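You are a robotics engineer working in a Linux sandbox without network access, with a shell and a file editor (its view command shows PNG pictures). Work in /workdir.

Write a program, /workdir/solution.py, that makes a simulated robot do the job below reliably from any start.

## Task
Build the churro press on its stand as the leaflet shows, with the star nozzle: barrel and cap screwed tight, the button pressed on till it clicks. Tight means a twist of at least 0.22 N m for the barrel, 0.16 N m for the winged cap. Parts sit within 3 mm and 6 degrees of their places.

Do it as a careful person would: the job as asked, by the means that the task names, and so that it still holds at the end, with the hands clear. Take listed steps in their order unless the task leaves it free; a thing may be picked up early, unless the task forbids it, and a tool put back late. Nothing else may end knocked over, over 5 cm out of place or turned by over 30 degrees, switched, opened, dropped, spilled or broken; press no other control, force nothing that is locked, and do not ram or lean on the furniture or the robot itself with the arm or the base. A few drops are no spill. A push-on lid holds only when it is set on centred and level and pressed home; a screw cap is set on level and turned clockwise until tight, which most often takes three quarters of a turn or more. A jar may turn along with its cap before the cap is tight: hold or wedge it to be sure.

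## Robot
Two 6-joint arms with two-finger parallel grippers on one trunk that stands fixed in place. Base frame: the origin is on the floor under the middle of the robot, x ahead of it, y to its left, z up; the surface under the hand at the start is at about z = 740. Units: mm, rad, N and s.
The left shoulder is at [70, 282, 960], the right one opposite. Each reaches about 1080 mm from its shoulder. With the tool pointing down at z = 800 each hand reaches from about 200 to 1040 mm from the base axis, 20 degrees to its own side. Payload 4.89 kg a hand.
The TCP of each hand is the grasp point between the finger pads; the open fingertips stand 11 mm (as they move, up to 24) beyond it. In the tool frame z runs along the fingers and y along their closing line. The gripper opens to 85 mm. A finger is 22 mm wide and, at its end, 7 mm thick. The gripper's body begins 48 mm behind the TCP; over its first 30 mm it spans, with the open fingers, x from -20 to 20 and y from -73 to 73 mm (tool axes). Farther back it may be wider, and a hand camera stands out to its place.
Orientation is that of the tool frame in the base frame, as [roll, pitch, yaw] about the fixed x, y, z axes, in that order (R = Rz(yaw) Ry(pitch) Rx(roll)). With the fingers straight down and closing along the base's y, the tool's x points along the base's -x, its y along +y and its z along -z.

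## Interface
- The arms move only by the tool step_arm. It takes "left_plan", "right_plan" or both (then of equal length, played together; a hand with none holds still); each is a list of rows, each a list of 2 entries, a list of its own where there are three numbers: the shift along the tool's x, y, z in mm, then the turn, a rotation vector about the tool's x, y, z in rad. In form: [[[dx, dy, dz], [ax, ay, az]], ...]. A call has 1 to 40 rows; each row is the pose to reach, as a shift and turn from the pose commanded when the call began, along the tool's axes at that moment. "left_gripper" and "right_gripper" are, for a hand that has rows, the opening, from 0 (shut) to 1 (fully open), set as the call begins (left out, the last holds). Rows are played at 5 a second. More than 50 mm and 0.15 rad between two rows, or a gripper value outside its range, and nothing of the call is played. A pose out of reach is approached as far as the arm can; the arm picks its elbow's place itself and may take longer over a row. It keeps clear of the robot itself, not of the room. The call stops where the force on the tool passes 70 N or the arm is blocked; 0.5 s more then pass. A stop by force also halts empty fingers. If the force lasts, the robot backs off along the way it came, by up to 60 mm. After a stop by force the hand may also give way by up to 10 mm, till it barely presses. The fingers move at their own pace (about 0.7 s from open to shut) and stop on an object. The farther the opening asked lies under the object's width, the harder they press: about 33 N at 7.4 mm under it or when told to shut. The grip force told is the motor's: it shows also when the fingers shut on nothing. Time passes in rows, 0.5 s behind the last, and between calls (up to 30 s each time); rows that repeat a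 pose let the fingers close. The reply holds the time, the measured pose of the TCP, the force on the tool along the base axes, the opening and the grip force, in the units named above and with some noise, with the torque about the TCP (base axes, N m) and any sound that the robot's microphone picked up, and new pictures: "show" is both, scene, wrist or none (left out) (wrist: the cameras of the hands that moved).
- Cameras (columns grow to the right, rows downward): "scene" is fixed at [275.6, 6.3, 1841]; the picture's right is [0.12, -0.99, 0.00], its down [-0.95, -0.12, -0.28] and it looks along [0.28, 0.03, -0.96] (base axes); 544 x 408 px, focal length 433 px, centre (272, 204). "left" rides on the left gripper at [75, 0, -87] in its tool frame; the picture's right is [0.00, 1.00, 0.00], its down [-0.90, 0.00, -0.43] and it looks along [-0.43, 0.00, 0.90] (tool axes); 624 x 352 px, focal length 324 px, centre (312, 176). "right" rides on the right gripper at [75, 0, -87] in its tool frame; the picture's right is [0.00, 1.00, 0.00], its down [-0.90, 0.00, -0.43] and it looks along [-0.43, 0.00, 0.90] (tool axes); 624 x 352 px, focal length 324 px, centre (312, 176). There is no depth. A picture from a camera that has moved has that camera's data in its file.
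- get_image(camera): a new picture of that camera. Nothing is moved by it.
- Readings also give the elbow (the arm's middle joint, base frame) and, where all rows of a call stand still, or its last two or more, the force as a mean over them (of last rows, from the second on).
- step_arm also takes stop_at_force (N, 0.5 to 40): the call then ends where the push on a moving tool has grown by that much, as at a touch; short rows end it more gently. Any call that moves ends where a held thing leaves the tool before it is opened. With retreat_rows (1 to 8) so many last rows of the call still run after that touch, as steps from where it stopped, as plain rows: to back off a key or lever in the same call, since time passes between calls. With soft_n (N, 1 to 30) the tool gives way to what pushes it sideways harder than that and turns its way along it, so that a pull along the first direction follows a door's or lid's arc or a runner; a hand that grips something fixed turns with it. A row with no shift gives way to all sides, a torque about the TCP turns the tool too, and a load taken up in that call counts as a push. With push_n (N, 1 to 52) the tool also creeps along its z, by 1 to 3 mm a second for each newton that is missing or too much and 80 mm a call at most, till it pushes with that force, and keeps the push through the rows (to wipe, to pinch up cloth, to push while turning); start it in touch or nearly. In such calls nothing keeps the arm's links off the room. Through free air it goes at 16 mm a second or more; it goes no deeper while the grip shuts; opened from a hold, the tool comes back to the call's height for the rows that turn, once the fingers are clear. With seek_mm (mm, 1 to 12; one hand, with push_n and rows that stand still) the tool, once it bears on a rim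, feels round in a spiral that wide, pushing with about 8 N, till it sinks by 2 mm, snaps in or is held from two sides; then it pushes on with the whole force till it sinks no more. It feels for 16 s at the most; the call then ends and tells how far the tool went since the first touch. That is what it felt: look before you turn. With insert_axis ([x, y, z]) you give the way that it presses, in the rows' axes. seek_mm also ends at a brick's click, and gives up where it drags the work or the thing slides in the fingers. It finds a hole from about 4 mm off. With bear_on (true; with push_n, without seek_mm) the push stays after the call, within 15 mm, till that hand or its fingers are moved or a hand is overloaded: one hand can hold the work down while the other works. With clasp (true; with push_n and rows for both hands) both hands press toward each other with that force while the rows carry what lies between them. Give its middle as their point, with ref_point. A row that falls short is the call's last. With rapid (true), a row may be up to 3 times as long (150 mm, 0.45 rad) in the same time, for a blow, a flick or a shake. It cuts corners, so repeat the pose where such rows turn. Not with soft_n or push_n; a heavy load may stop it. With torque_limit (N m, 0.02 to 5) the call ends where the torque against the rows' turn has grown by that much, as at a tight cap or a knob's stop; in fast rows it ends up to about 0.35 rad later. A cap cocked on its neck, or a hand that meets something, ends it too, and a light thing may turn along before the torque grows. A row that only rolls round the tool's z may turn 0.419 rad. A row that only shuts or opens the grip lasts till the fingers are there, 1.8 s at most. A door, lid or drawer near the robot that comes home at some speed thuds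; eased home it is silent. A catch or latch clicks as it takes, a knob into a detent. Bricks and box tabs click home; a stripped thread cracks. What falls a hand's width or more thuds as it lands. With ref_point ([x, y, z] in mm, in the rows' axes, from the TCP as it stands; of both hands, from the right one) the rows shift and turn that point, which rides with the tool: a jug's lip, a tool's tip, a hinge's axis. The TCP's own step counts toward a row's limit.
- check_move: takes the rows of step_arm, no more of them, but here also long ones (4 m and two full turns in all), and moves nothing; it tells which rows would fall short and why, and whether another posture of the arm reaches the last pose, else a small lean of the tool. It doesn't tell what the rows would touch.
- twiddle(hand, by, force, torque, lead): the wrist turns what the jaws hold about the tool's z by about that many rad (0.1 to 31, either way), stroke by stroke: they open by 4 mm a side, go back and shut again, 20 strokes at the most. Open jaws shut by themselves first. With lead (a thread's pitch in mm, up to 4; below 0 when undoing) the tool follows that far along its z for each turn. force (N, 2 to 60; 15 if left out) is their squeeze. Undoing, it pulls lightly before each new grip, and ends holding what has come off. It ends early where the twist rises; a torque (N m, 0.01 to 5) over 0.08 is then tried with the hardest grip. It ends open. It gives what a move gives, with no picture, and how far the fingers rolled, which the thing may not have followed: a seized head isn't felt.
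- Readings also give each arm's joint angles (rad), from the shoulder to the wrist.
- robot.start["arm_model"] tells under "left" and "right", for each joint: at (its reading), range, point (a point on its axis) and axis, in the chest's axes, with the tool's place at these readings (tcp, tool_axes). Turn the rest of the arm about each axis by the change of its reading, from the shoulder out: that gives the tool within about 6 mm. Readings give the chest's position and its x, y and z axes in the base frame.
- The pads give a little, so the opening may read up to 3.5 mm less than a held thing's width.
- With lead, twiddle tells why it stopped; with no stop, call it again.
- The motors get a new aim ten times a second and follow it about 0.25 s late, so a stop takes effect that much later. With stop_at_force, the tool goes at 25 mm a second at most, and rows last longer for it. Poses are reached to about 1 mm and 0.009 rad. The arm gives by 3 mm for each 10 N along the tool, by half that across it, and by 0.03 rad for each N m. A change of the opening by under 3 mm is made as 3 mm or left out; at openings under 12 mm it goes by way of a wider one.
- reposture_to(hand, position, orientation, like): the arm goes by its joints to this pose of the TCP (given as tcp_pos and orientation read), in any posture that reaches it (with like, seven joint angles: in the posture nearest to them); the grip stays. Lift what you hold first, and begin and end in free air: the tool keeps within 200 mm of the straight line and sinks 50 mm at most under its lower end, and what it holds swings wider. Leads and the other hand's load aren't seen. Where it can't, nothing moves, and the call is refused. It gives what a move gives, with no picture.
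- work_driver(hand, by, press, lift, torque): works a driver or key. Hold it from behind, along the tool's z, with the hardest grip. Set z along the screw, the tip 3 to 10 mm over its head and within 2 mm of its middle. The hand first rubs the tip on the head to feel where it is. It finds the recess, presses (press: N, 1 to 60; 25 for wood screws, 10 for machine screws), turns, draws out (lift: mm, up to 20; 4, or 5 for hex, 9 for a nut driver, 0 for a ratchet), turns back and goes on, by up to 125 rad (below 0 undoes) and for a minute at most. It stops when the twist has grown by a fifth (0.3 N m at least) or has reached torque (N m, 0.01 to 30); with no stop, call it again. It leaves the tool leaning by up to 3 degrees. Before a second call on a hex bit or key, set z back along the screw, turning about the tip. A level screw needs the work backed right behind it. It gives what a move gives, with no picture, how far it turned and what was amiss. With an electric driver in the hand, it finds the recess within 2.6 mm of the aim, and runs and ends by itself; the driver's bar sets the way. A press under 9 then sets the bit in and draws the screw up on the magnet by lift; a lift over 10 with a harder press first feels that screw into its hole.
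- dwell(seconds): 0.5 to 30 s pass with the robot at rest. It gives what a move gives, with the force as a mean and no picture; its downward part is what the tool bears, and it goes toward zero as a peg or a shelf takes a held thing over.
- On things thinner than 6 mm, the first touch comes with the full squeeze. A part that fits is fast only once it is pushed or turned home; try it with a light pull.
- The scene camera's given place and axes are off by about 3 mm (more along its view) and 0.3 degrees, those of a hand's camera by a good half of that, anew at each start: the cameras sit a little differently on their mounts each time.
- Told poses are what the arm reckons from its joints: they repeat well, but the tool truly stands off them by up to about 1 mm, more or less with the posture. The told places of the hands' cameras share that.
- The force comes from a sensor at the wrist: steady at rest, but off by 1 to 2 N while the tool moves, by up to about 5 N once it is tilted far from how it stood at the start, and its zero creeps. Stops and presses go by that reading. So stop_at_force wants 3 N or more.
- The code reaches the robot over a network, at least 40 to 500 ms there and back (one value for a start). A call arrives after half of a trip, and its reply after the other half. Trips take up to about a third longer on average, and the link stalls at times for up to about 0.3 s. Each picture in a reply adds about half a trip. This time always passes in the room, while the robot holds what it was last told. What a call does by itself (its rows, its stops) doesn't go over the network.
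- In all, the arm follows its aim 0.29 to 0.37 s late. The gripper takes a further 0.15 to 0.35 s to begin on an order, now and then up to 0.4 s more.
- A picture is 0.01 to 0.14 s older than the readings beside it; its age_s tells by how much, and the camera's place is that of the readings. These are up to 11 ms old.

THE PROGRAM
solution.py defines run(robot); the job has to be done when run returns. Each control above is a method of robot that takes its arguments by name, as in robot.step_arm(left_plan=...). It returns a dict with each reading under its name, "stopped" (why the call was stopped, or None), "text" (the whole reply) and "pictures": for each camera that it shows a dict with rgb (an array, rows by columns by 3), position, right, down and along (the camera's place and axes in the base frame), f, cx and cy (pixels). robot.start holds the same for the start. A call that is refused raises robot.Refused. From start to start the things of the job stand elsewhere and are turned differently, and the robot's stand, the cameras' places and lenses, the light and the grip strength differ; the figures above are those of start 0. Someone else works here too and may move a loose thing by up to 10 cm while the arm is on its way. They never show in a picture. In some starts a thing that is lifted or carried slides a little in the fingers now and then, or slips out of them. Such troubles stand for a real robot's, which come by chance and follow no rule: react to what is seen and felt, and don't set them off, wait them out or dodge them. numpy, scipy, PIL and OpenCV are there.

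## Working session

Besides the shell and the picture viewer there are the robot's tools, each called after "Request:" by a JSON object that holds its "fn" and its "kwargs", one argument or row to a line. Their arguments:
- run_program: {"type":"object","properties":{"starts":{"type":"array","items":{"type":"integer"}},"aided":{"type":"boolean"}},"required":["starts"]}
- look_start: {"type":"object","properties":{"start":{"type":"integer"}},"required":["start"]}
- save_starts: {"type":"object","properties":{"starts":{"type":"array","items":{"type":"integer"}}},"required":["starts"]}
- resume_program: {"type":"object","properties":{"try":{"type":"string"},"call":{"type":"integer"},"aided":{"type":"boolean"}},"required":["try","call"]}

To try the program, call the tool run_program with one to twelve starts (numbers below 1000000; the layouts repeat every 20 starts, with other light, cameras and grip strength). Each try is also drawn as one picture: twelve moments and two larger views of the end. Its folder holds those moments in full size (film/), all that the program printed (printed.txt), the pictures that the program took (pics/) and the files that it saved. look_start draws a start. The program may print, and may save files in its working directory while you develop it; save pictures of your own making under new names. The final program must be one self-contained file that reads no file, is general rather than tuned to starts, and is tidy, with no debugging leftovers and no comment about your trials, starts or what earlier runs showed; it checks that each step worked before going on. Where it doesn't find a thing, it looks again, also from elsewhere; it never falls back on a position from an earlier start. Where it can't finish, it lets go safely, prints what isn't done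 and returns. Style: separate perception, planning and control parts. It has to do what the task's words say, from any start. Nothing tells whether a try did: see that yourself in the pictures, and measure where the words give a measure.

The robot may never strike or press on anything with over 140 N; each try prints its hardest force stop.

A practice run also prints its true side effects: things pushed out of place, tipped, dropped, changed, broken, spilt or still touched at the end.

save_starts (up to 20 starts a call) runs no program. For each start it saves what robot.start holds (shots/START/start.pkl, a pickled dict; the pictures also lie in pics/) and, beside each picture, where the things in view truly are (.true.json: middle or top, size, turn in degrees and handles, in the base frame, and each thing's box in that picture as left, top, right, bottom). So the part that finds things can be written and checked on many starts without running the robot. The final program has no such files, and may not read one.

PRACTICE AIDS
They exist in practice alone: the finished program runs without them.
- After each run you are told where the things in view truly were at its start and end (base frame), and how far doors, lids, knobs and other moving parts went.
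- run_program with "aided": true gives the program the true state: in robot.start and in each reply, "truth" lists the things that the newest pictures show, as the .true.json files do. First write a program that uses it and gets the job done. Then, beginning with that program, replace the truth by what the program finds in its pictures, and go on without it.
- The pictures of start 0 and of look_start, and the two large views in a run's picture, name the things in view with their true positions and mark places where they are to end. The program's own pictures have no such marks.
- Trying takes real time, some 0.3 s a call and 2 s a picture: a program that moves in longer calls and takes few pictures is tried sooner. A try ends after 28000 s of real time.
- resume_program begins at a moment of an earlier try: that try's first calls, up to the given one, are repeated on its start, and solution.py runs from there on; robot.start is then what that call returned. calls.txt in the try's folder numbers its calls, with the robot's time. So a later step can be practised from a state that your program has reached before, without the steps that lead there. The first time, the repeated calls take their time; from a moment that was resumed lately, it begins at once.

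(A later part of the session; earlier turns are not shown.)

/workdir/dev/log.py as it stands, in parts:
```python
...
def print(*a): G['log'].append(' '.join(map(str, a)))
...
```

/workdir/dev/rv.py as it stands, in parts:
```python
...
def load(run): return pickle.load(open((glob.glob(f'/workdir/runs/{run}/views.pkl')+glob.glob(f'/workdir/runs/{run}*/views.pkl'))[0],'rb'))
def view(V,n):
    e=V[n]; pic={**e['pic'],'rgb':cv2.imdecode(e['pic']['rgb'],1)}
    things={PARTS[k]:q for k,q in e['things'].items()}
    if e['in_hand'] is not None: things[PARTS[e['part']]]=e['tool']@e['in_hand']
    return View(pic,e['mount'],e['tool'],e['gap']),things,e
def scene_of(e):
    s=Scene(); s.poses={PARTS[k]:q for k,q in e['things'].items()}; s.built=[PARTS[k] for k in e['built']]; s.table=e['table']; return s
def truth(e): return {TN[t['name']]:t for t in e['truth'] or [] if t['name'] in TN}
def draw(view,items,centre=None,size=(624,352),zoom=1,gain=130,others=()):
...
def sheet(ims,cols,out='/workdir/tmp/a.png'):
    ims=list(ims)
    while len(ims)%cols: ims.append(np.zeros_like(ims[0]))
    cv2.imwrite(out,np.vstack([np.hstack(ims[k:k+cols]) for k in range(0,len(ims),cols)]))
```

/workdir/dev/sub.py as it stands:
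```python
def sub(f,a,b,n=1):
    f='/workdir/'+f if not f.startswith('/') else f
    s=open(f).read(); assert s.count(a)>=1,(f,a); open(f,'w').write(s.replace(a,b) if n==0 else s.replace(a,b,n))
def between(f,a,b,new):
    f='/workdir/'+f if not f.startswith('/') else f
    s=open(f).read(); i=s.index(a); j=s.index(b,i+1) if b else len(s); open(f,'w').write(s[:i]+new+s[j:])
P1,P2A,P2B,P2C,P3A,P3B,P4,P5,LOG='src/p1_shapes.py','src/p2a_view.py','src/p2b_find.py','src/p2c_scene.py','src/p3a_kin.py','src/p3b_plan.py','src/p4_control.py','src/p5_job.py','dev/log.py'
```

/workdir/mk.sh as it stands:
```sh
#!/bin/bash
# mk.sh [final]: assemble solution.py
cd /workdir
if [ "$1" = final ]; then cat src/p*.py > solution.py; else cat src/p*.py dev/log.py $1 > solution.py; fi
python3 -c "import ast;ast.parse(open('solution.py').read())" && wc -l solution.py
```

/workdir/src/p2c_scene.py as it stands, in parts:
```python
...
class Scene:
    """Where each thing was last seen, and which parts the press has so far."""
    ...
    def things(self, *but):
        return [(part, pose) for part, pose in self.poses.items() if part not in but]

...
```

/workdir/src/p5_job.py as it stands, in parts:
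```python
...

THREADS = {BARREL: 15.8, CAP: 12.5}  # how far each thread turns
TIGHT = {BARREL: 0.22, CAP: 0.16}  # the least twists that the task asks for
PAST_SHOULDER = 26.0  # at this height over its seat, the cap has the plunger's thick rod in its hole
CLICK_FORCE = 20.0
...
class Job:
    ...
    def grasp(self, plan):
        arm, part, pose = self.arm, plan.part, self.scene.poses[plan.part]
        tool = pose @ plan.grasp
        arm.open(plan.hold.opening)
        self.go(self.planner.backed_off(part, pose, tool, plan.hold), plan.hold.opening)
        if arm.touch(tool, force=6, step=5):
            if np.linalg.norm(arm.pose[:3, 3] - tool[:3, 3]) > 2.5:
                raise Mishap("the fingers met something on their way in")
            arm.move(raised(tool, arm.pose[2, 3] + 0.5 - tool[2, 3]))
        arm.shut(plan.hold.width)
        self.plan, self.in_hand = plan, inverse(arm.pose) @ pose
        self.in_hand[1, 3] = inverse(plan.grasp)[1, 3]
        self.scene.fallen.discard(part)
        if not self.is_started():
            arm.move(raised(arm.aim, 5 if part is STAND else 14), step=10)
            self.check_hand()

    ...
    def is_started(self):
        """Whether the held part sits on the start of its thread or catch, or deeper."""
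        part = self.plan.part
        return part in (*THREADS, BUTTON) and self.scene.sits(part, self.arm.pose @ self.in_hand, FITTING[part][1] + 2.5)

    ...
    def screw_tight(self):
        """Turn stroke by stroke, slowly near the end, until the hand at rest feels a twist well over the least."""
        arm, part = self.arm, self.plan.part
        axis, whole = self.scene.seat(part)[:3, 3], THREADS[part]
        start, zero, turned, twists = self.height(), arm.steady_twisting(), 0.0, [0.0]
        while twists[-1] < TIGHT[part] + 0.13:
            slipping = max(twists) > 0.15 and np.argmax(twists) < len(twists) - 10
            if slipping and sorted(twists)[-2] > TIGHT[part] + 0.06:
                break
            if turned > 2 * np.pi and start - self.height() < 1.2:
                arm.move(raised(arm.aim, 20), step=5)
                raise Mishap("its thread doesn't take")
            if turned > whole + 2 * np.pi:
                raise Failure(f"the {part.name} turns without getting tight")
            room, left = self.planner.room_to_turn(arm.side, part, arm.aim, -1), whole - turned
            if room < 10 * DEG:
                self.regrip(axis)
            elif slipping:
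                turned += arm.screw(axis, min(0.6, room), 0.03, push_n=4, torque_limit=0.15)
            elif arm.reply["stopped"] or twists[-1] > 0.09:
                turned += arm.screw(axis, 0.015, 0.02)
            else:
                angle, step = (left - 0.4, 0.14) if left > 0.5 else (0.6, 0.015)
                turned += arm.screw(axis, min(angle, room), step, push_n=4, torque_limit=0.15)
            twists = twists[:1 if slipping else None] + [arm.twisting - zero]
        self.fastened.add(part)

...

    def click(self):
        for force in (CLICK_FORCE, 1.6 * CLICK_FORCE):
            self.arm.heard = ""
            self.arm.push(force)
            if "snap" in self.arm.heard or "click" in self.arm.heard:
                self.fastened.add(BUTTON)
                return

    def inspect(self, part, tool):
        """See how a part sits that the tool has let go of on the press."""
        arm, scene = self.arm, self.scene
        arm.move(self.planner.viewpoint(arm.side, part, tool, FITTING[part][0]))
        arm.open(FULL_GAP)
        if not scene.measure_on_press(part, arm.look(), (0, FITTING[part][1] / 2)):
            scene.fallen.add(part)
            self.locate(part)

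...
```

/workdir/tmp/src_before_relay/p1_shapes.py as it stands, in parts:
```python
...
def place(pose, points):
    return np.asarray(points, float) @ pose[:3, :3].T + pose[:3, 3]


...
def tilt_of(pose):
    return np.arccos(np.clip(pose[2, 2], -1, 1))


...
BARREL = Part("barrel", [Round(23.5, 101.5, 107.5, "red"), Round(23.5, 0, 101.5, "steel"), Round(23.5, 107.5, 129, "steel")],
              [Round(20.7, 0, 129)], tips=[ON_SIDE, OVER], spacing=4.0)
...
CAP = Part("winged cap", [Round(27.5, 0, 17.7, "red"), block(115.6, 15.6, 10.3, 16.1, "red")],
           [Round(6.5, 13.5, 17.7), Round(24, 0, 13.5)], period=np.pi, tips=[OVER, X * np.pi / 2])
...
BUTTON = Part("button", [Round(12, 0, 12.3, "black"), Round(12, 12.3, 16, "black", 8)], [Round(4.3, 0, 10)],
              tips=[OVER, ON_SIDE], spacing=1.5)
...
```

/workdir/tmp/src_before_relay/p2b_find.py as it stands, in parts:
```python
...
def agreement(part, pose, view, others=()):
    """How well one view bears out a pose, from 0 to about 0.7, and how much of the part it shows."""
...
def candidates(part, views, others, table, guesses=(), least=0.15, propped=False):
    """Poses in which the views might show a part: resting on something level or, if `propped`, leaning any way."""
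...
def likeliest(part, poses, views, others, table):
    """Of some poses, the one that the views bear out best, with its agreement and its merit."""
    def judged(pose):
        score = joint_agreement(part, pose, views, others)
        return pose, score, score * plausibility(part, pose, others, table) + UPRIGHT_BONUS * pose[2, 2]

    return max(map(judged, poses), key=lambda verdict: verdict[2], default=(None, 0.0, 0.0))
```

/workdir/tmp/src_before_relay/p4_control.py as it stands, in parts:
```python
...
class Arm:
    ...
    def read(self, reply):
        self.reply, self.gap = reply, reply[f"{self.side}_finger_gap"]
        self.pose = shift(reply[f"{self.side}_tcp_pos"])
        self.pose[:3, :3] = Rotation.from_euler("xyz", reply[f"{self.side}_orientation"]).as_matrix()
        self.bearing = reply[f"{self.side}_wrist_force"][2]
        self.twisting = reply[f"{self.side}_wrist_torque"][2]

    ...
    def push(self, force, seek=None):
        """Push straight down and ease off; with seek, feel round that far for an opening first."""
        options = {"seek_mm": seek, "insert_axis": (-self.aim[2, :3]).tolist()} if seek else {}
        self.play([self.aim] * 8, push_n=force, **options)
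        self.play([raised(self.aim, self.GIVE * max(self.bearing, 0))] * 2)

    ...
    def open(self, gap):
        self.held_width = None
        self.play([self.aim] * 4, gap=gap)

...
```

Request:
{"fn": "resume_program", "kwargs": {
  "try": "034_start44",
  "call": 278,
  "aided": true
}}

```text
start 44: the program ran to its end; ended at 759 s after 78 calls; force stops 0; side effects: churro lid is still touched; picture: runs/036_start44/film.png
truly, at the start (base frame, mm): churro press stand middle [834.0, 42.0, 753.0], turned -22.0 degrees; nozzle ring middle [543.0, 258.0, 754.0], turned -80.0 degrees; star nozzle middle [650.0, 232.0, 745.0], turned -80.0 degrees; white seal middle [680.0, 423.0, 754.0], turned -122.0 degrees; plunger middle [648.0, 129.0, 837.0], turned -106.0 degrees; wooden handle middle [726.0, -193.0, 748.0], turned -103.0 degrees; barrel middle [569.0, -195.0, 764.0], turned 105.0 degrees; winged cap middle [547.0, 25.0, 749.0], turned -21.0 degrees; black button middle [490.0, 164.0, 748.0], turned 112.0 degrees; round nozzle middle [670.0, 310.0, 745.0], turned -90.0 degrees; seal rest middle [680.0, 423.0, 746.0], turned -122.0 degrees; square nozzle middle [750.0, 355.0, 745.0], turned -90.0 degrees; leaflet middle [930.0, 418.0, 873.0], turned -82.0 degrees
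truly, at the end (base frame, mm): churro press stand middle [815.0, 63.0, 753.0], turned -22.0 degrees; nozzle ring middle [815.0, 63.0, 770.0], turned -84.0 degrees; plunger middle [816.0, 63.0, 872.0], turned -111.0 degrees; wooden handle middle [726.0, -193.0, 748.0], turned -103.0 degrees; barrel middle [815.0, 63.0, 840.0], turned 69.0 degrees; winged cap middle [815.0, 63.0, 902.0], turned -35.0 degrees; black button middle [490.0, 164.0, 748.0], turned 112.0 degrees; round nozzle middle [670.0, 310.0, 745.0], turned -90.0 degrees; square nozzle middle [750.0, 355.0, 745.0], turned -90.0 degrees; leaflet middle [930.0, 418.0, 873.0], turned -82.0 degrees; seal rest middle [680.0, 423.0, 746.0], turned -122.0 degrees
hold [0.14, 0.12, 0.1, 0.1, 0.1] ({'barrel': 71.0, 'ed cap': -22.0}, np.float64(164.1))
-1 -0.04 -0.05 -0.04 -0.04 -0.12 -0.2 -0.18 -0.19 ({'barrel': 76.0, 'ed cap': -15.0}, np.float64(170.3))
-1 -0.19 -0.19 -0.17 -0.16 -0.16 -0.13 -0.13 -0.12 ({'barrel': 78.0, 'ed cap': -8.0}, np.float64(177.4))
-1 -0.13 -0.12 -0.12 -0.11 -0.11 -0.1 -0.1 -0.09 ({'barrel': 80.0, 'ed cap': -1.0}, np.float64(-175.7))
1 0.03 0.03 0.02 0.02 0.08 0.07 0.09 0.09 ({'barrel': 76.0, 'ed cap': -8.0}, np.float64(177.7))
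1 0.11 0.11 0.12 0.1 0.13 0.11 0.12 0.13 ({'barrel': 74.0, 'ed cap': -15.0}, np.float64(171.1))
1 0.14 0.15 0.16 0.18 0.17 0.19 0.17 0.2 ({'barrel': 72.0, 'ed cap': -22.0}, np.float64(164.2))
1 0.2 0.2 0.21 0.22 0.24 0.24 0.24 0.25 ({'barrel': 70.0, 'ed cap': -28.0}, np.float64(157.4))
1 0.26 0.26 0.26 0.29 0.26 0.28 0.28 0.26 ({'barrel': 69.0, 'ed cap': -35.0}, np.float64(150.7))
```

```bash
cd /workdir && cat > solution.py <<'EOF'
import numpy as np
def run(robot):
    s=robot.start; side='left' if s['left_finger_gap']<70 else 'right'
    def tq(o):
        if 'heard' in o['text']: print('HEARD',o['text'].partition('heard')[2][:30])
        return o[side+'_wrist_torque'][2]
    def yaws():
        o=robot.step_arm(**{side+'_plan':[[[0,0,0],[0,0,0]]]},show='wrist')
        return [t['yaw'] for n in ('churro press stand','nozzle ring','barrel','winged cap') for t in o['truth'] if t['name']==n], float(round(np.degrees(o[side+'_orientation'][2]),1))
    print(yaws())
    for sign,n,d in ((1,80,0.015),(-1,32,0.015)):
        for k in range(n//8):
            T=[tq(robot.step_arm(**{side+'_plan':[[[0,0,0],[0,0,sign*d]]]})) for _ in range(8)]
            print(sign,*T,yaws())
EOF
grep -n "seated barrel\|seated wing" -B1 runs/033_start41/log.txt | cut -c1-100
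```

```text
70-[160 p35 t353]  screw 0.01/0.01 M 0.39 h-0.1 [0.  0.  0.5] 
71:[165 p36 t360]  seated barrel True 0.50 [-0.4  0.3 -0.2] err[-0.4 -0.3 -1. ] tilt0/0
--
119-[262 p47 t564]  screw 0.02/0.01 M 0.31 h-0.1 [ 0.4 -0.2  0.9] 
120:[267 p48 t571]  seated winged cap True 0.55 [-0.   0.1 -0.3] err[-0.4 -0.5 -0.7] tilt0/0
```

Request:
{"fn": "resume_program", "kwargs": {
  "try": "033_start41",
  "call": 262,
  "aided": true
}}

```text
start 41: the program ran to its end; ended at 679 s after 127 calls; force stops 0; side effects: churro lid is still touched; picture: runs/037_start41/film.png
truly, at the start (base frame, mm): churro press stand middle [507.0, 129.0, 753.0], turned 154.0 degrees; nozzle ring middle [693.0, -63.0, 754.0], turned 78.0 degrees; star nozzle middle [669.0, 109.0, 745.0], turned -66.0 degrees; white seal middle [602.0, 294.0, 754.0], turned -55.0 degrees; plunger middle [463.0, -238.0, 837.0], turned 65.0 degrees; wooden handle middle [533.0, -401.0, 748.0], turned -175.0 degrees; barrel middle [585.0, -213.0, 764.0], turned -64.0 degrees; winged cap middle [446.0, -43.0, 749.0], turned 101.0 degrees; black button middle [607.0, -7.0, 748.0], turned -82.0 degrees; round nozzle middle [670.0, 210.0, 745.0], turned -90.0 degrees; seal rest middle [602.0, 294.0, 746.0], turned -55.0 degrees; square nozzle middle [750.0, 255.0, 745.0], turned -90.0 degrees; leaflet middle [947.0, 365.0, 873.0], turned -79.0 degrees
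truly, at the end (base frame, mm): churro press stand middle [506.0, 128.0, 753.0], turned 115.0 degrees; nozzle ring middle [506.0, 128.0, 770.0], turned 57.0 degrees; star nozzle middle [506.0, 128.0, 765.0], turned -113.0 degrees; white seal middle [506.0, 130.0, 772.0], turned -126.0 degrees; plunger middle [507.0, 128.0, 872.0], turned 52.0 degrees; wooden handle middle [533.0, -401.0, 748.0], turned -175.0 degrees; barrel middle [506.0, 128.0, 840.0], turned -57.0 degrees; winged cap middle [506.0, 128.0, 902.0], turned 125.0 degrees; black button middle [607.0, -7.0, 748.0], turned -82.0 degrees; round nozzle middle [670.0, 210.0, 745.0], turned -90.0 degrees; seal rest middle [600.0, 294.0, 746.0], turned -55.0 degrees; square nozzle middle [750.0, 255.0, 745.0], turned -90.0 degrees
([154.0, 92.0, -9.0, 156.0], 151.7)
1 0.28 0.28 0.28 0.28 0.34 0.66 0.73 0.71 ([154.0, 92.0, -12.0, 150.0], 145.4)
1 0.77 0.71 0.73 0.75 0.74 0.73 0.74 0.66 ([152.0, 90.0, -16.0, 146.0], 138.8)
1 0.65 0.61 0.56 0.55 0.41 0.45 0.46 0.46 ([152.0, 90.0, -17.0, 145.0], 131.6)
1 0.64 0.74 0.81 0.81 0.8 0.82 0.83 0.86 ([149.0, 87.0, -22.0, 140.0], 125.0)
1 0.82 0.81 0.85 0.84 0.88 0.89 0.88 0.85 ([144.0, 82.0, -28.0, 133.0], 118.4)
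1 0.85 0.87 0.9 0.9 0.84 0.86 0.79 0.84 ([138.0, 76.0, -35.0, 127.0], 111.4)
1 0.88 0.86 0.8 0.83 0.82 0.82 0.86 0.89 ([133.0, 71.0, -42.0, 120.0], 104.5)
1 0.83 0.9 0.87 0.93 0.87 0.89 0.87 0.86 ([127.0, 65.0, -49.0, 113.0], 97.6)
1 0.86 0.86 0.84 0.86 0.91 0.89 0.92 0.87 ([121.0, 59.0, -55.0, 106.0], 90.9)
1 0.85 0.87 0.84 0.93 0.94 0.9 0.91 0.9 ([115.0, 53.0, -62.0, 100.0], 84.1)
-1 0.63 0.15 -0.09 -0.09 -0.09 -0.12 -0.13 -0.3 ([115.0, 57.0, -58.0, 105.0], 88.9)
-1 -0.3 -0.29 -0.3 -0.3 -0.3 -0.28 -0.29 -0.29 ([115.0, 57.0, -57.0, 111.0], 95.5)
-1 -0.28 -0.27 -0.26 -0.24 -0.23 -0.24 -0.2 -0.2 ([115.0, 57.0, -57.0, 118.0], 102.4)
-1 -0.19 -0.17 -0.18 -0.19 -0.16 -0.16 -0.14 -0.12 ([115.0, 57.0, -57.0, 125.0], 109.7)
```

Request:
{"fn": "resume_program", "kwargs": {
  "try": "033_start41",
  "call": 160,
  "aided": true
}}

```text
start 41: the program ran to its end; ended at 471 s after 127 calls; force stops 0; side effects: churro barrel is still touched; picture: runs/038_start41/film.png
truly, at the start (base frame, mm): churro press stand middle [507.0, 129.0, 753.0], turned 154.0 degrees; nozzle ring middle [693.0, -63.0, 754.0], turned 78.0 degrees; star nozzle middle [669.0, 109.0, 745.0], turned -66.0 degrees; white seal middle [602.0, 294.0, 754.0], turned -55.0 degrees; plunger middle [463.0, -238.0, 837.0], turned 65.0 degrees; wooden handle middle [533.0, -401.0, 748.0], turned -175.0 degrees; barrel middle [585.0, -213.0, 764.0], turned -64.0 degrees; winged cap middle [446.0, -43.0, 749.0], turned 101.0 degrees; black button middle [607.0, -7.0, 748.0], turned -82.0 degrees; round nozzle middle [670.0, 210.0, 745.0], turned -90.0 degrees; seal rest middle [602.0, 294.0, 746.0], turned -55.0 degrees; square nozzle middle [750.0, 255.0, 745.0], turned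 -90.0 degrees; leaflet middle [947.0, 365.0, 873.0], turned -79.0 degrees
truly, at the end (base frame, mm): churro press stand middle [507.0, 128.0, 753.0], turned 133.0 degrees; nozzle ring middle [507.0, 128.0, 771.0], turned 74.0 degrees; star nozzle middle [506.0, 128.0, 766.0], turned -93.0 degrees; white seal middle [506.0, 129.0, 773.0], turned -103.0 degrees; plunger middle [463.0, -238.0, 837.0], turned 65.0 degrees; wooden handle middle [533.0, -401.0, 748.0], turned -175.0 degrees; barrel middle [507.0, 128.0, 841.0], turned -33.0 degrees; winged cap middle [446.0, -43.0, 749.0], turned 101.0 degrees; black button middle [607.0, -7.0, 748.0], turned -82.0 degrees; round nozzle middle [670.0, 210.0, 745.0], turned -90.0 degrees; seal rest middle [600.0, 294.0, 746.0], turned -55.0 degrees; square nozzle middle [750.0, 255.0, 745.0], turned -90.0 degrees
([154.0, 92.0, -6.0, 101.0], -65.5)
1 0.43 0.49 0.56 0.67 0.67 0.68 0.73 0.68 ([153.0, 91.0, -13.0, 101.0], -71.8)
1 0.67 0.68 0.7 0.65 0.7 0.7 0.69 0.67 ([148.0, 86.0, -19.0, 101.0], -78.8)
1 0.71 0.74 0.77 0.73 0.7 0.75 0.69 0.7 ([144.0, 82.0, -25.0, 101.0], -85.8)
1 0.7 0.78 0.8 0.71 0.73 0.75 0.79 0.79 ([141.0, 79.0, -30.0, 101.0], -92.3)
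1 0.76 0.69 0.68 0.67 0.74 0.69 0.69 0.66 ([139.0, 77.0, -32.0, 101.0], -99.2)
1 0.6 0.59 0.57 0.53 0.5 0.47 0.42 0.35 ([139.0, 77.0, -33.0, 101.0], -106.7)
1 0.32 0.34 0.26 0.41 0.52 0.59 0.69 0.73 ([139.0, 77.0, -33.0, 101.0], -113.0)
1 0.66 0.69 0.69 0.64 0.71 0.81 0.81 0.82 ([134.0, 72.0, -39.0, 101.0], -119.7)
1 0.68 0.7 0.78 0.83 0.8 0.69 0.72 0.83 ([129.0, 67.0, -45.0, 101.0], -126.6)
1 0.7 0.71 0.8 0.69 0.81 0.77 0.7 0.73 ([124.0, 62.0, -50.0, 101.0], -133.8)
-1 0.11 0.0 0.0 0.0 0.0 -0.16 -0.29 -0.3 ([124.0, 66.0, -46.0, 101.0], -128.5)
-1 -0.29 -0.36 -0.45 -0.48 -0.58 -0.59 -0.61 -0.58 ([126.0, 67.0, -44.0, 101.0], -121.8)
-1 -0.56 -0.76 -0.75 -0.69 -0.68 -0.72 -0.81 -0.72 ([129.0, 71.0, -39.0, 101.0], -115.4)
-1 -0.69 -0.68 -0.72 -0.8 -0.73 -0.7 -0.78 -0.62 ([133.0, 74.0, -33.0, 101.0], -108.4)
```

```bash
cd /workdir && cat > tmp/e.py <<'EOF'
exec(open('/workdir/dev/sub.py').read())
sub(P5,'THREADS = {BARREL: 15.8, CAP: 12.5}','THREADS = {BARREL: 15.85, CAP: 12.63}')
sub(P5,'PAST_SHOULDER = 26.0','FIRM = 0.46  # the twist that is aimed at, short of that at which the stand would turn along\nPAST_SHOULDER = 26.0')
sub(P5,'while twists[-1] < TIGHT[part] + 0.13:','while twists[-1] < FIRM:')
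sub(P5,'np.argmax(twists) < len(twists) - 10','np.argmax(twists) < len(twists) - 18')
between(P5,'    def click(self','    def inspect','''    def click(self):
        """Press the held button on, harder if need be, until its catch has been heard."""
        for force in (CLICK_FORCE, 1.6 * CLICK_FORCE):
            self.arm.push(force)
            if "snap" in self.arm.heard or "click" in self.arm.heard:
                self.fastened.add(BUTTON)
                return

''')
sub(P5,'''        self.scene.fallen.discard(part)
        if not self.is_started():
''','''        self.scene.fallen.discard(part)
        if not self.is_started():
            arm.heard = ""
''')
EOF
python3 tmp/e.py; ./mk.sh; sed -n '/== nozzle ring/,/== seal/p' runs/034_start51/log.txt | cut -c1-170 | head -40;  grep "stock" runs/034_start48/log.txt runs/034_start50/log.txt | cut -c1-150
```

```text
1901 solution.py
[35 p12 t91] == nozzle ring
[35 p12 t91]  plan ('left', True, 'lean0/0', 'tilt0>0', array([717.7,  11.6, 762.1])) 0.1s
[39 p13 t106]   OTHER MOVED stand [718.0, 12.0, 769.0] [717.0, 12.0, 753.0]
[39 p13 t106]  find nozzle ring True 0.56 err[ 0.7  1.4 -0.1] tilt0/0 0.1s
[39 p13 t106]  plan ('left', True, 'lean0/0', 'tilt0>0', array([717.7,  11.6, 762.1])) 0.0s
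[41 p14 t111]  find nozzle ring True 0.61 err[ 0.2  0.8 -0.2] tilt0/0 0.2s
[45 p14 t120]  shut 56.1 25.6
[47 p15 t123]  hand 0.64 d [ 0.1  0.1 -0. ] [ 0. -0. -0.] err[-0.   0.5 -0.5] tilt0/0
[50 p16 t133]  hand 0.64 d [ 0. -0. -0.] [-0. -0.  0.] err[-0.4  0.  -0.7] tilt0/0
[50 p16 t133]  base True 0.48 err[ 0.3  0.  -0.6] tilt0/0
[52 p17 t136]  hand 0.59 d [ 0.  0. -0.] [ 0. -0. -0.] err[-0.2 -0.1 -0.5] tilt0/0
[54 p17 t140]  touch True h8.5 [-0.5  0.1 -0.4]
[55 p17 t147]   ! stopped in row 8 (left hand): it sank and bears again, or is held from two sides   first touch: [-0.8, 0.5, 0.0]
[56 p17 t149]  push (8,) {'seek': 3} 0.0 h0.0
[57 p17 t150]  touch True h0.0 [ 0.2 -0.1  0.7]
[62 p18 t158]  seated nozzle ring True 0.63 [-0.8  0.3  0.6] err[-0.5  0.4 -0. ] tilt0/0
[62 p18 t158] == star nozzle
[62 p18 t158]  plan ('left', True, 'lean0/0', 'tilt0>0', array([716.5,  12.4, 788.1])) 0.2s
[64 p19 t165]  find star nozzle True 0.65 err[ 0.6  0.9 -0. ] tilt0/0 0.1s
[64 p19 t165]  plan ('left', True, 'lean0/0', 'tilt0>0', array([716.5,  12.4, 788.1])) 0.2s
[66 p20 t171]   OTHER MOVED barrel [561.0, 58.0, 764.0] [495.0, 122.0, 764.0]
[66 p20 t171]  find star nozzle True 0.56 err[-0.3  0.4 -0. ] tilt0/0 0.1s
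[70 p20 t180]  shut 45.0 25.8
[72 p21 t183]  hand 0.45 d [0.2 0.1 0. ] [-0.   0.  -0.6] err[-0.3  0.5  0.1] tilt0/0
[74 p22 t188]  hand 0.45 d [ 0.1 -0.   0. ] [-0.   0.  -0.5] err[0.5 0.9 0.5] tilt0/0
[74 p22 t188]  base True 0.52 err[ 0.6  0.2 -0.3] tilt0/0 | e ring 0.54 [-0.6 -0. ]
[76 p23 t191]  hand 0.53 d [-0. -0.  0.] [ 0.  -0.   0.1] err[ 0.2  0.2 -0.5] tilt0/0
[78 p23 t195]  touch True h22.7 [-0.1  0.1  0.8]
[83 p24 t203]  seated star nozzle True 0.46 [ 1.1 -0.2 -1. ] err[ 1.1  0.  -1.2] tilt0/0
[83 p24 t203] == seal
runs/034_start48/log.txt:[19 p8 t43] stock missing ['seal'] NOREST 7.5s [] standyaw 149 149.0
runs/034_start48/log.txt:[21 p9 t56] stock missing [] rest 0.1s [] standyaw 149 149.0
runs/034_start50/log.txt:[19 p8 t42] stock missing ['seal'] NOREST 7.4s [] standyaw -19 -19.0
runs/034_start50/log.txt:[21 p9 t55] stock missing [] rest 0.2s [] standyaw -19 -19.0
```

```bash
cd /workdir && cat > dev/t15.py <<'EOF'
# stats of confirm scores and of far finds of other loose things in working views
exec(open('/workdir/dev/rv.py').read())
import re,collections
rows=[]
for d in sorted(glob.glob('/workdir/runs/'+sys.argv[1]+'*')):
    run=d.split('/')[-1]; V=load(run); L=open(d+'/log.txt').read()
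    last={}
    ns=sorted({int(m) for m in re.findall(r'p(\d+) t\d+\]  find',L)})
    for n in sorted(V):
        last.update(truth(V[n]))
        if n not in ns or not V[n]['part']: continue
        v,T,e=view(V,n); s=scene_of(e)
        for p in Scene.SEARCH_ORDER[1:]:
            if p in s.built[1:] or p.name==e['part'] or p not in s.poses: continue
            o=s.things(p); pose=s.poses[p]
            t0=time.process_time()
            sc,sh=agreement(p,fit(p,pose,[v],JITTER,o,(3,1.5)),v,o)
            err=np.linalg.norm(place(pose,p.middle)[:2]-last[p]['centre'][:2]) if p in last else -1
            far=None
            if sc<0.2:
                c,score,_=likeliest(p,candidates(p,[v],o,740),[v],o,740)
                if c is not None: far=(round(score,2),round(np.linalg.norm(place(c,p.middle)-last[p]['centre'])) if p in last else -1)
            rows.append((run[4:],n,p.name,round(sc,2),round(sh,2),round(err),far,round(time.process_time()-t0,1)))
pickle.dump(rows,open(f'/workdir/tmp/t15_{sys.argv[2]}.pkl','wb'))
EOF
export OMP_NUM_THREADS=1; time (python3 dev/t15.py 034_start4 a & python3 dev/t15.py 034_start5 b; python3 dev/t15.py 033_start[17] c; wait); python3 - <<'EOF'
import pickle,numpy as np
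R=sum((pickle.load(open(f'/workdir/tmp/t15_{k}.pkl','rb')) for k in 'abc'),[])
print(len(R),'cpu',np.sum([r[-1] for r in R]))
ok=[r for r in R if r[5]<8]
print('in place, well shown, low score:',[(r[0][5:],r[1],r[2][-6:],float(r[3]),float(r[4]),r[5],r[6] and float(r[6][0])) for r in ok if r[4]>0.7 and r[3]<0.2][:30])
print('moved:',[(r[0][5:],r[1],r[2][-6:],float(r[3]),float(r[4]),r[5],r[6] and (float(r[6][0]),r[6][1])) for r in R if r[5]>=8 and (r[4]>0.3 or r[6])][:30])
print('false far finds:',sorted([(float(r[6][0]),r[0][5:],r[1],r[2][-6:],r[6][1]) for r in R if r[6] and r[6][1]>10 and r[6][0]>0.15])[::-1][:20])
EOF
```

```text
2140 cpu 91.7
in place, well shown, low score: [('46', 43, 'nozzle', 0.19, 0.97, 1, 0.49), ('46', 43, 'nozzle', 0.17, 1.0, 1, 0.49), ('46', 48, 'stand', 0.1, 0.82, 0, 0.29), ('48', 10, 'seal', 0.18, 1.0, 3, 0.36), ('50', 10, 'seal', 0.14, 0.75, 3, 0.36)]
moved: [('51', 25, 'barrel', 0.02, 1.0, 91, (0.38, 2)), ('52', 10, 'nozzle', 0.0, 0.82, 99, None)]
false far finds: [(0.2, '47', 9, 'button', 346), (0.2, '46', 43, 'button', 245), (0.2, '45', 15, 'button', 238), (0.19, '7', 9, 'button', 349), (0.19, '45', 9, 'button', 418), (0.18, '51', 19, 'button', 277), (0.18, '45', 47, 'button', 329), (0.18, '42', 9, 'button', 388), (0.17, '52', 9, 'button', 406), (0.17, '43', 9, 'button', 583), (0.16, '45', 10, 'button', 417), (0.16, '43', 15, 'lunger', 299), (0.16, '13', 9, 'button', 588)]
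real	1m12.150s
user	2m15.165s
sys	0m1.074s
```

```bash
cd /workdir && sed -n '/== seal/,/== barrel/p' runs/034_start49/log.txt | cut -c1-150 | head -14; python3 - <<'EOF'
exec(open('/workdir/dev/rv.py').read())
V=load('034_start49')
for n in range(32,38): print(n,[(t['name'],t['centre']) for t in V[n]['truth'] if 'seal' in t['name']])
ims=[]
for run,n in (('034_start47',9),('034_start46',43),('034_start45',15),('034_start51',19)):
    v,T,e=view(load(run),n); s=scene_of(e); o=s.things(BUTTON)
    c,score,_=likeliest(BUTTON,candidates(BUTTON,[v],o,740),[v],o,740); print(run,c[:3,3],np.degrees(tilt_of(c)),score)
    ims.append(draw(v,[(BUTTON,c)],place(c,BUTTON.middle),100,3))
sheet(ims,4)
EOF
```

```text
[100 p28 t237] == seal
[100 p28 t237]  plan ('left', False, 'lean0/0', 'tilt0>0', array([523.2, 208.1, 744. ])) 0.6s
[104 p29 t251]  find seal True 0.60 err[-0.5  0.2 -0. ] tilt0/0 0.1s
[104 p29 t251]  plan ('left', False, 'lean0/0', 'tilt0>0', array([524.5, 208.2, 744. ])) 0.5s
[106 p30 t257]  find seal True 0.57 err[ 0.6 -0.2 -0. ] tilt0/0 0.0s
[110 p30 t267]  shut 8.8 40.4
[112 p31 t269]  hand 0.35 d [-0.4 -0.6 -0. ] [-0.  0.  0.] err[ 0.4 -0.6 -0.2] tilt0/1
[114 p32 t274]  hand 0.32 d [ 0. -0. -0.] [-0. -0.  0.] err[ 0.9 -0.9 -0.5] tilt0/1
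[116 p32 t277]  touch True z739.5 [0.1 0.  1. ]
[118 p32 t281]  plan ('right', True, 'lean0/0', 'tilt0>0', array([810.9, -54.9, 788.7])) 0.1s
[124 p33 t298]  find seal True 0.49 err[-0.4  1.1 -0.5] tilt0/0 0.0s
[124 p33 t298]  plan ('right', True, 'lean0/0', 'tilt0>0', array([810.9, -54.9, 788.7])) 0.1s
[126 p34 t304]  find seal False 0.00  0.0s
[128 p35 t310]  find seal True 0.48 err[ 0.4  1.4 -0.5] tilt0/0 0.0s
32 [('white seal', [524.0, 209.0, 758.0]), ('seal rest', [625.0, 358.0, 746.0])]
33 [('white seal', [524.0, 209.0, 743.0]), ('seal rest', [625.0, 358.0, 746.0])]
34 [('white seal', [600.0, 253.0, 743.0]), ('seal rest', [625.0, 358.0, 746.0])]
35 [('white seal', [600.0, 253.0, 743.0]), ('seal rest', [625.0, 358.0, 746.0])]
36 [('white seal', [600.0, 253.0, 743.0]), ('seal rest', [625.0, 358.0, 746.0])]
37 [('white seal', [599.0, 253.0, 757.0]), ('seal rest', [625.0, 358.0, 746.0])]
034_start47 [369.39 254.2  783.83] 179.98247074432282 0.20041549495647984
034_start46 [720.3   90.16 915.17] 90.0146988170632 0.19865428540002059
034_start45 [472.67 -27.69 752.  ] 90.00911493962427 0.19786462884903636
034_start51 [734.83  98.25 767.54] 90.00728243379147 0.1756683953449165
```

View /workdir/tmp/a.png

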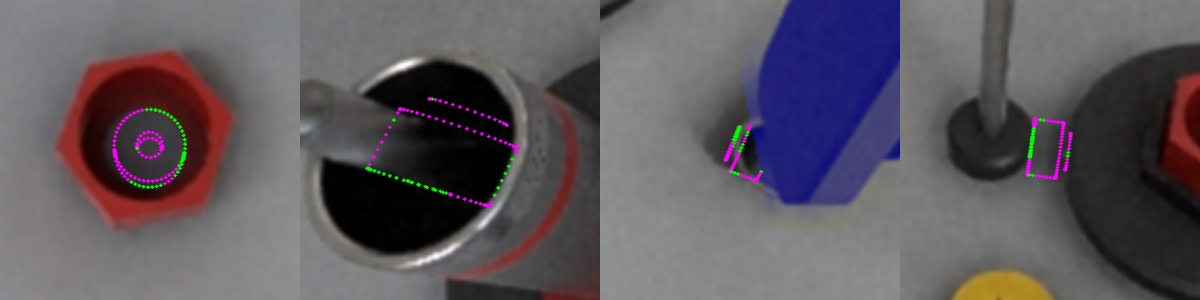

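```bash
cd /workdir && python3 - <<'EOF'
import glob,re,collections,numpy as np
S=collections.defaultdict(list)
for f in glob.glob('runs/02[78]*/log.txt')+glob.glob('runs/03[234]*/log.txt'):
    for m in re.finditer(r'p(\d+) t\d+\]  find ([a-z ]+) True (\S+) err\[([^\]]*)\]',open(f).read()):
        S[m[2]].append((float(m[3]),round(np.linalg.norm([float(x) for x in m[4].split()])),f[5:-8].replace('_start','/')+':'+m[1]))
for k,v in S.items(): print(k,len(v),sorted(v)[:4],'| worst',sorted(v,key=lambda x:-x[1])[:2])
EOF
```

```text
nozzle ring 87 [(0.38, 1, '034/50:10'), (0.45, 1, '032/16:9'), (0.47, 1, '028/12:9'), (0.5, 1, '034/46:9')] | worst [(0.51, 3, '034/48:10'), (0.57, 2, '028/9:15')]
star nozzle 90 [(0.48, 1, '028/9:22'), (0.48, 1, '032/16:15'), (0.49, 0, '032/7:19'), (0.49, 1, '027/1:16')] | worst [(0.6, 2, '028/9:25'), (0.59, 2, '028/9:28')]
seal 100 [(0.36, 3, '034/48:9'), (0.36, 3, '034/48:9'), (0.37, 1, '028/9:40'), (0.38, 0, '034/50:22')] | worst [(0.48, 19, '028/10:9'), (0.61, 6, '027/3:24')]
barrel 424 [(0.24, 1, '027/5:32'), (0.24, 1, '032/18:32'), (0.25, 1, '033/18:32'), (0.27, 1, '028/9:46')] | worst [(0.4, 82, '034/53:28'), (0.33, 81, '028/8:28')]
plunger 90 [(0.27, 1, '033/18:37'), (0.28, 1, '032/18:37'), (0.29, 1, '032/18:45'), (0.29, 3, '032/17:49')] | worst [(0.39, 3, '034/50:38'), (0.31, 3, '032/17:48')]
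winged cap 147 [(0.39, 1, '027/5:43'), (0.39, 1, '032/16:47'), (0.39, 2, '034/53:49'), (0.41, 1, '028/6:54')] | worst [(0.45, 3, '034/46:44'), (0.52, 3, '034/46:45')]
wooden handle 101 [(0.38, 1, '032/6:53'), (0.44, 0, '032/17:60'), (0.46, 0, '027/5:49'), (0.46, 0, '034/47:53')] | worst [(0.54, 2, '028/9:67'), (0.51, 2, '028/9:68')]
button 145 [(0.39, 2, '034/45:77'), (0.39, 2, '034/45:89'), (0.4, 1, '034/45:101'), (0.4, 2, '034/45:83')] | worst [(0.54, 3, '034/45:70'), (0.51, 3, '034/45:73')]
stand 35 [(0.43, 0, '027/4:46'), (0.44, 1, '027/4:52'), (0.44, 1, '027/4:70'), (0.44, 1, '027/4:72')] | worst [(0.46, 3, '034/44:9'), (0.49, 2, '028/9:9')]
```

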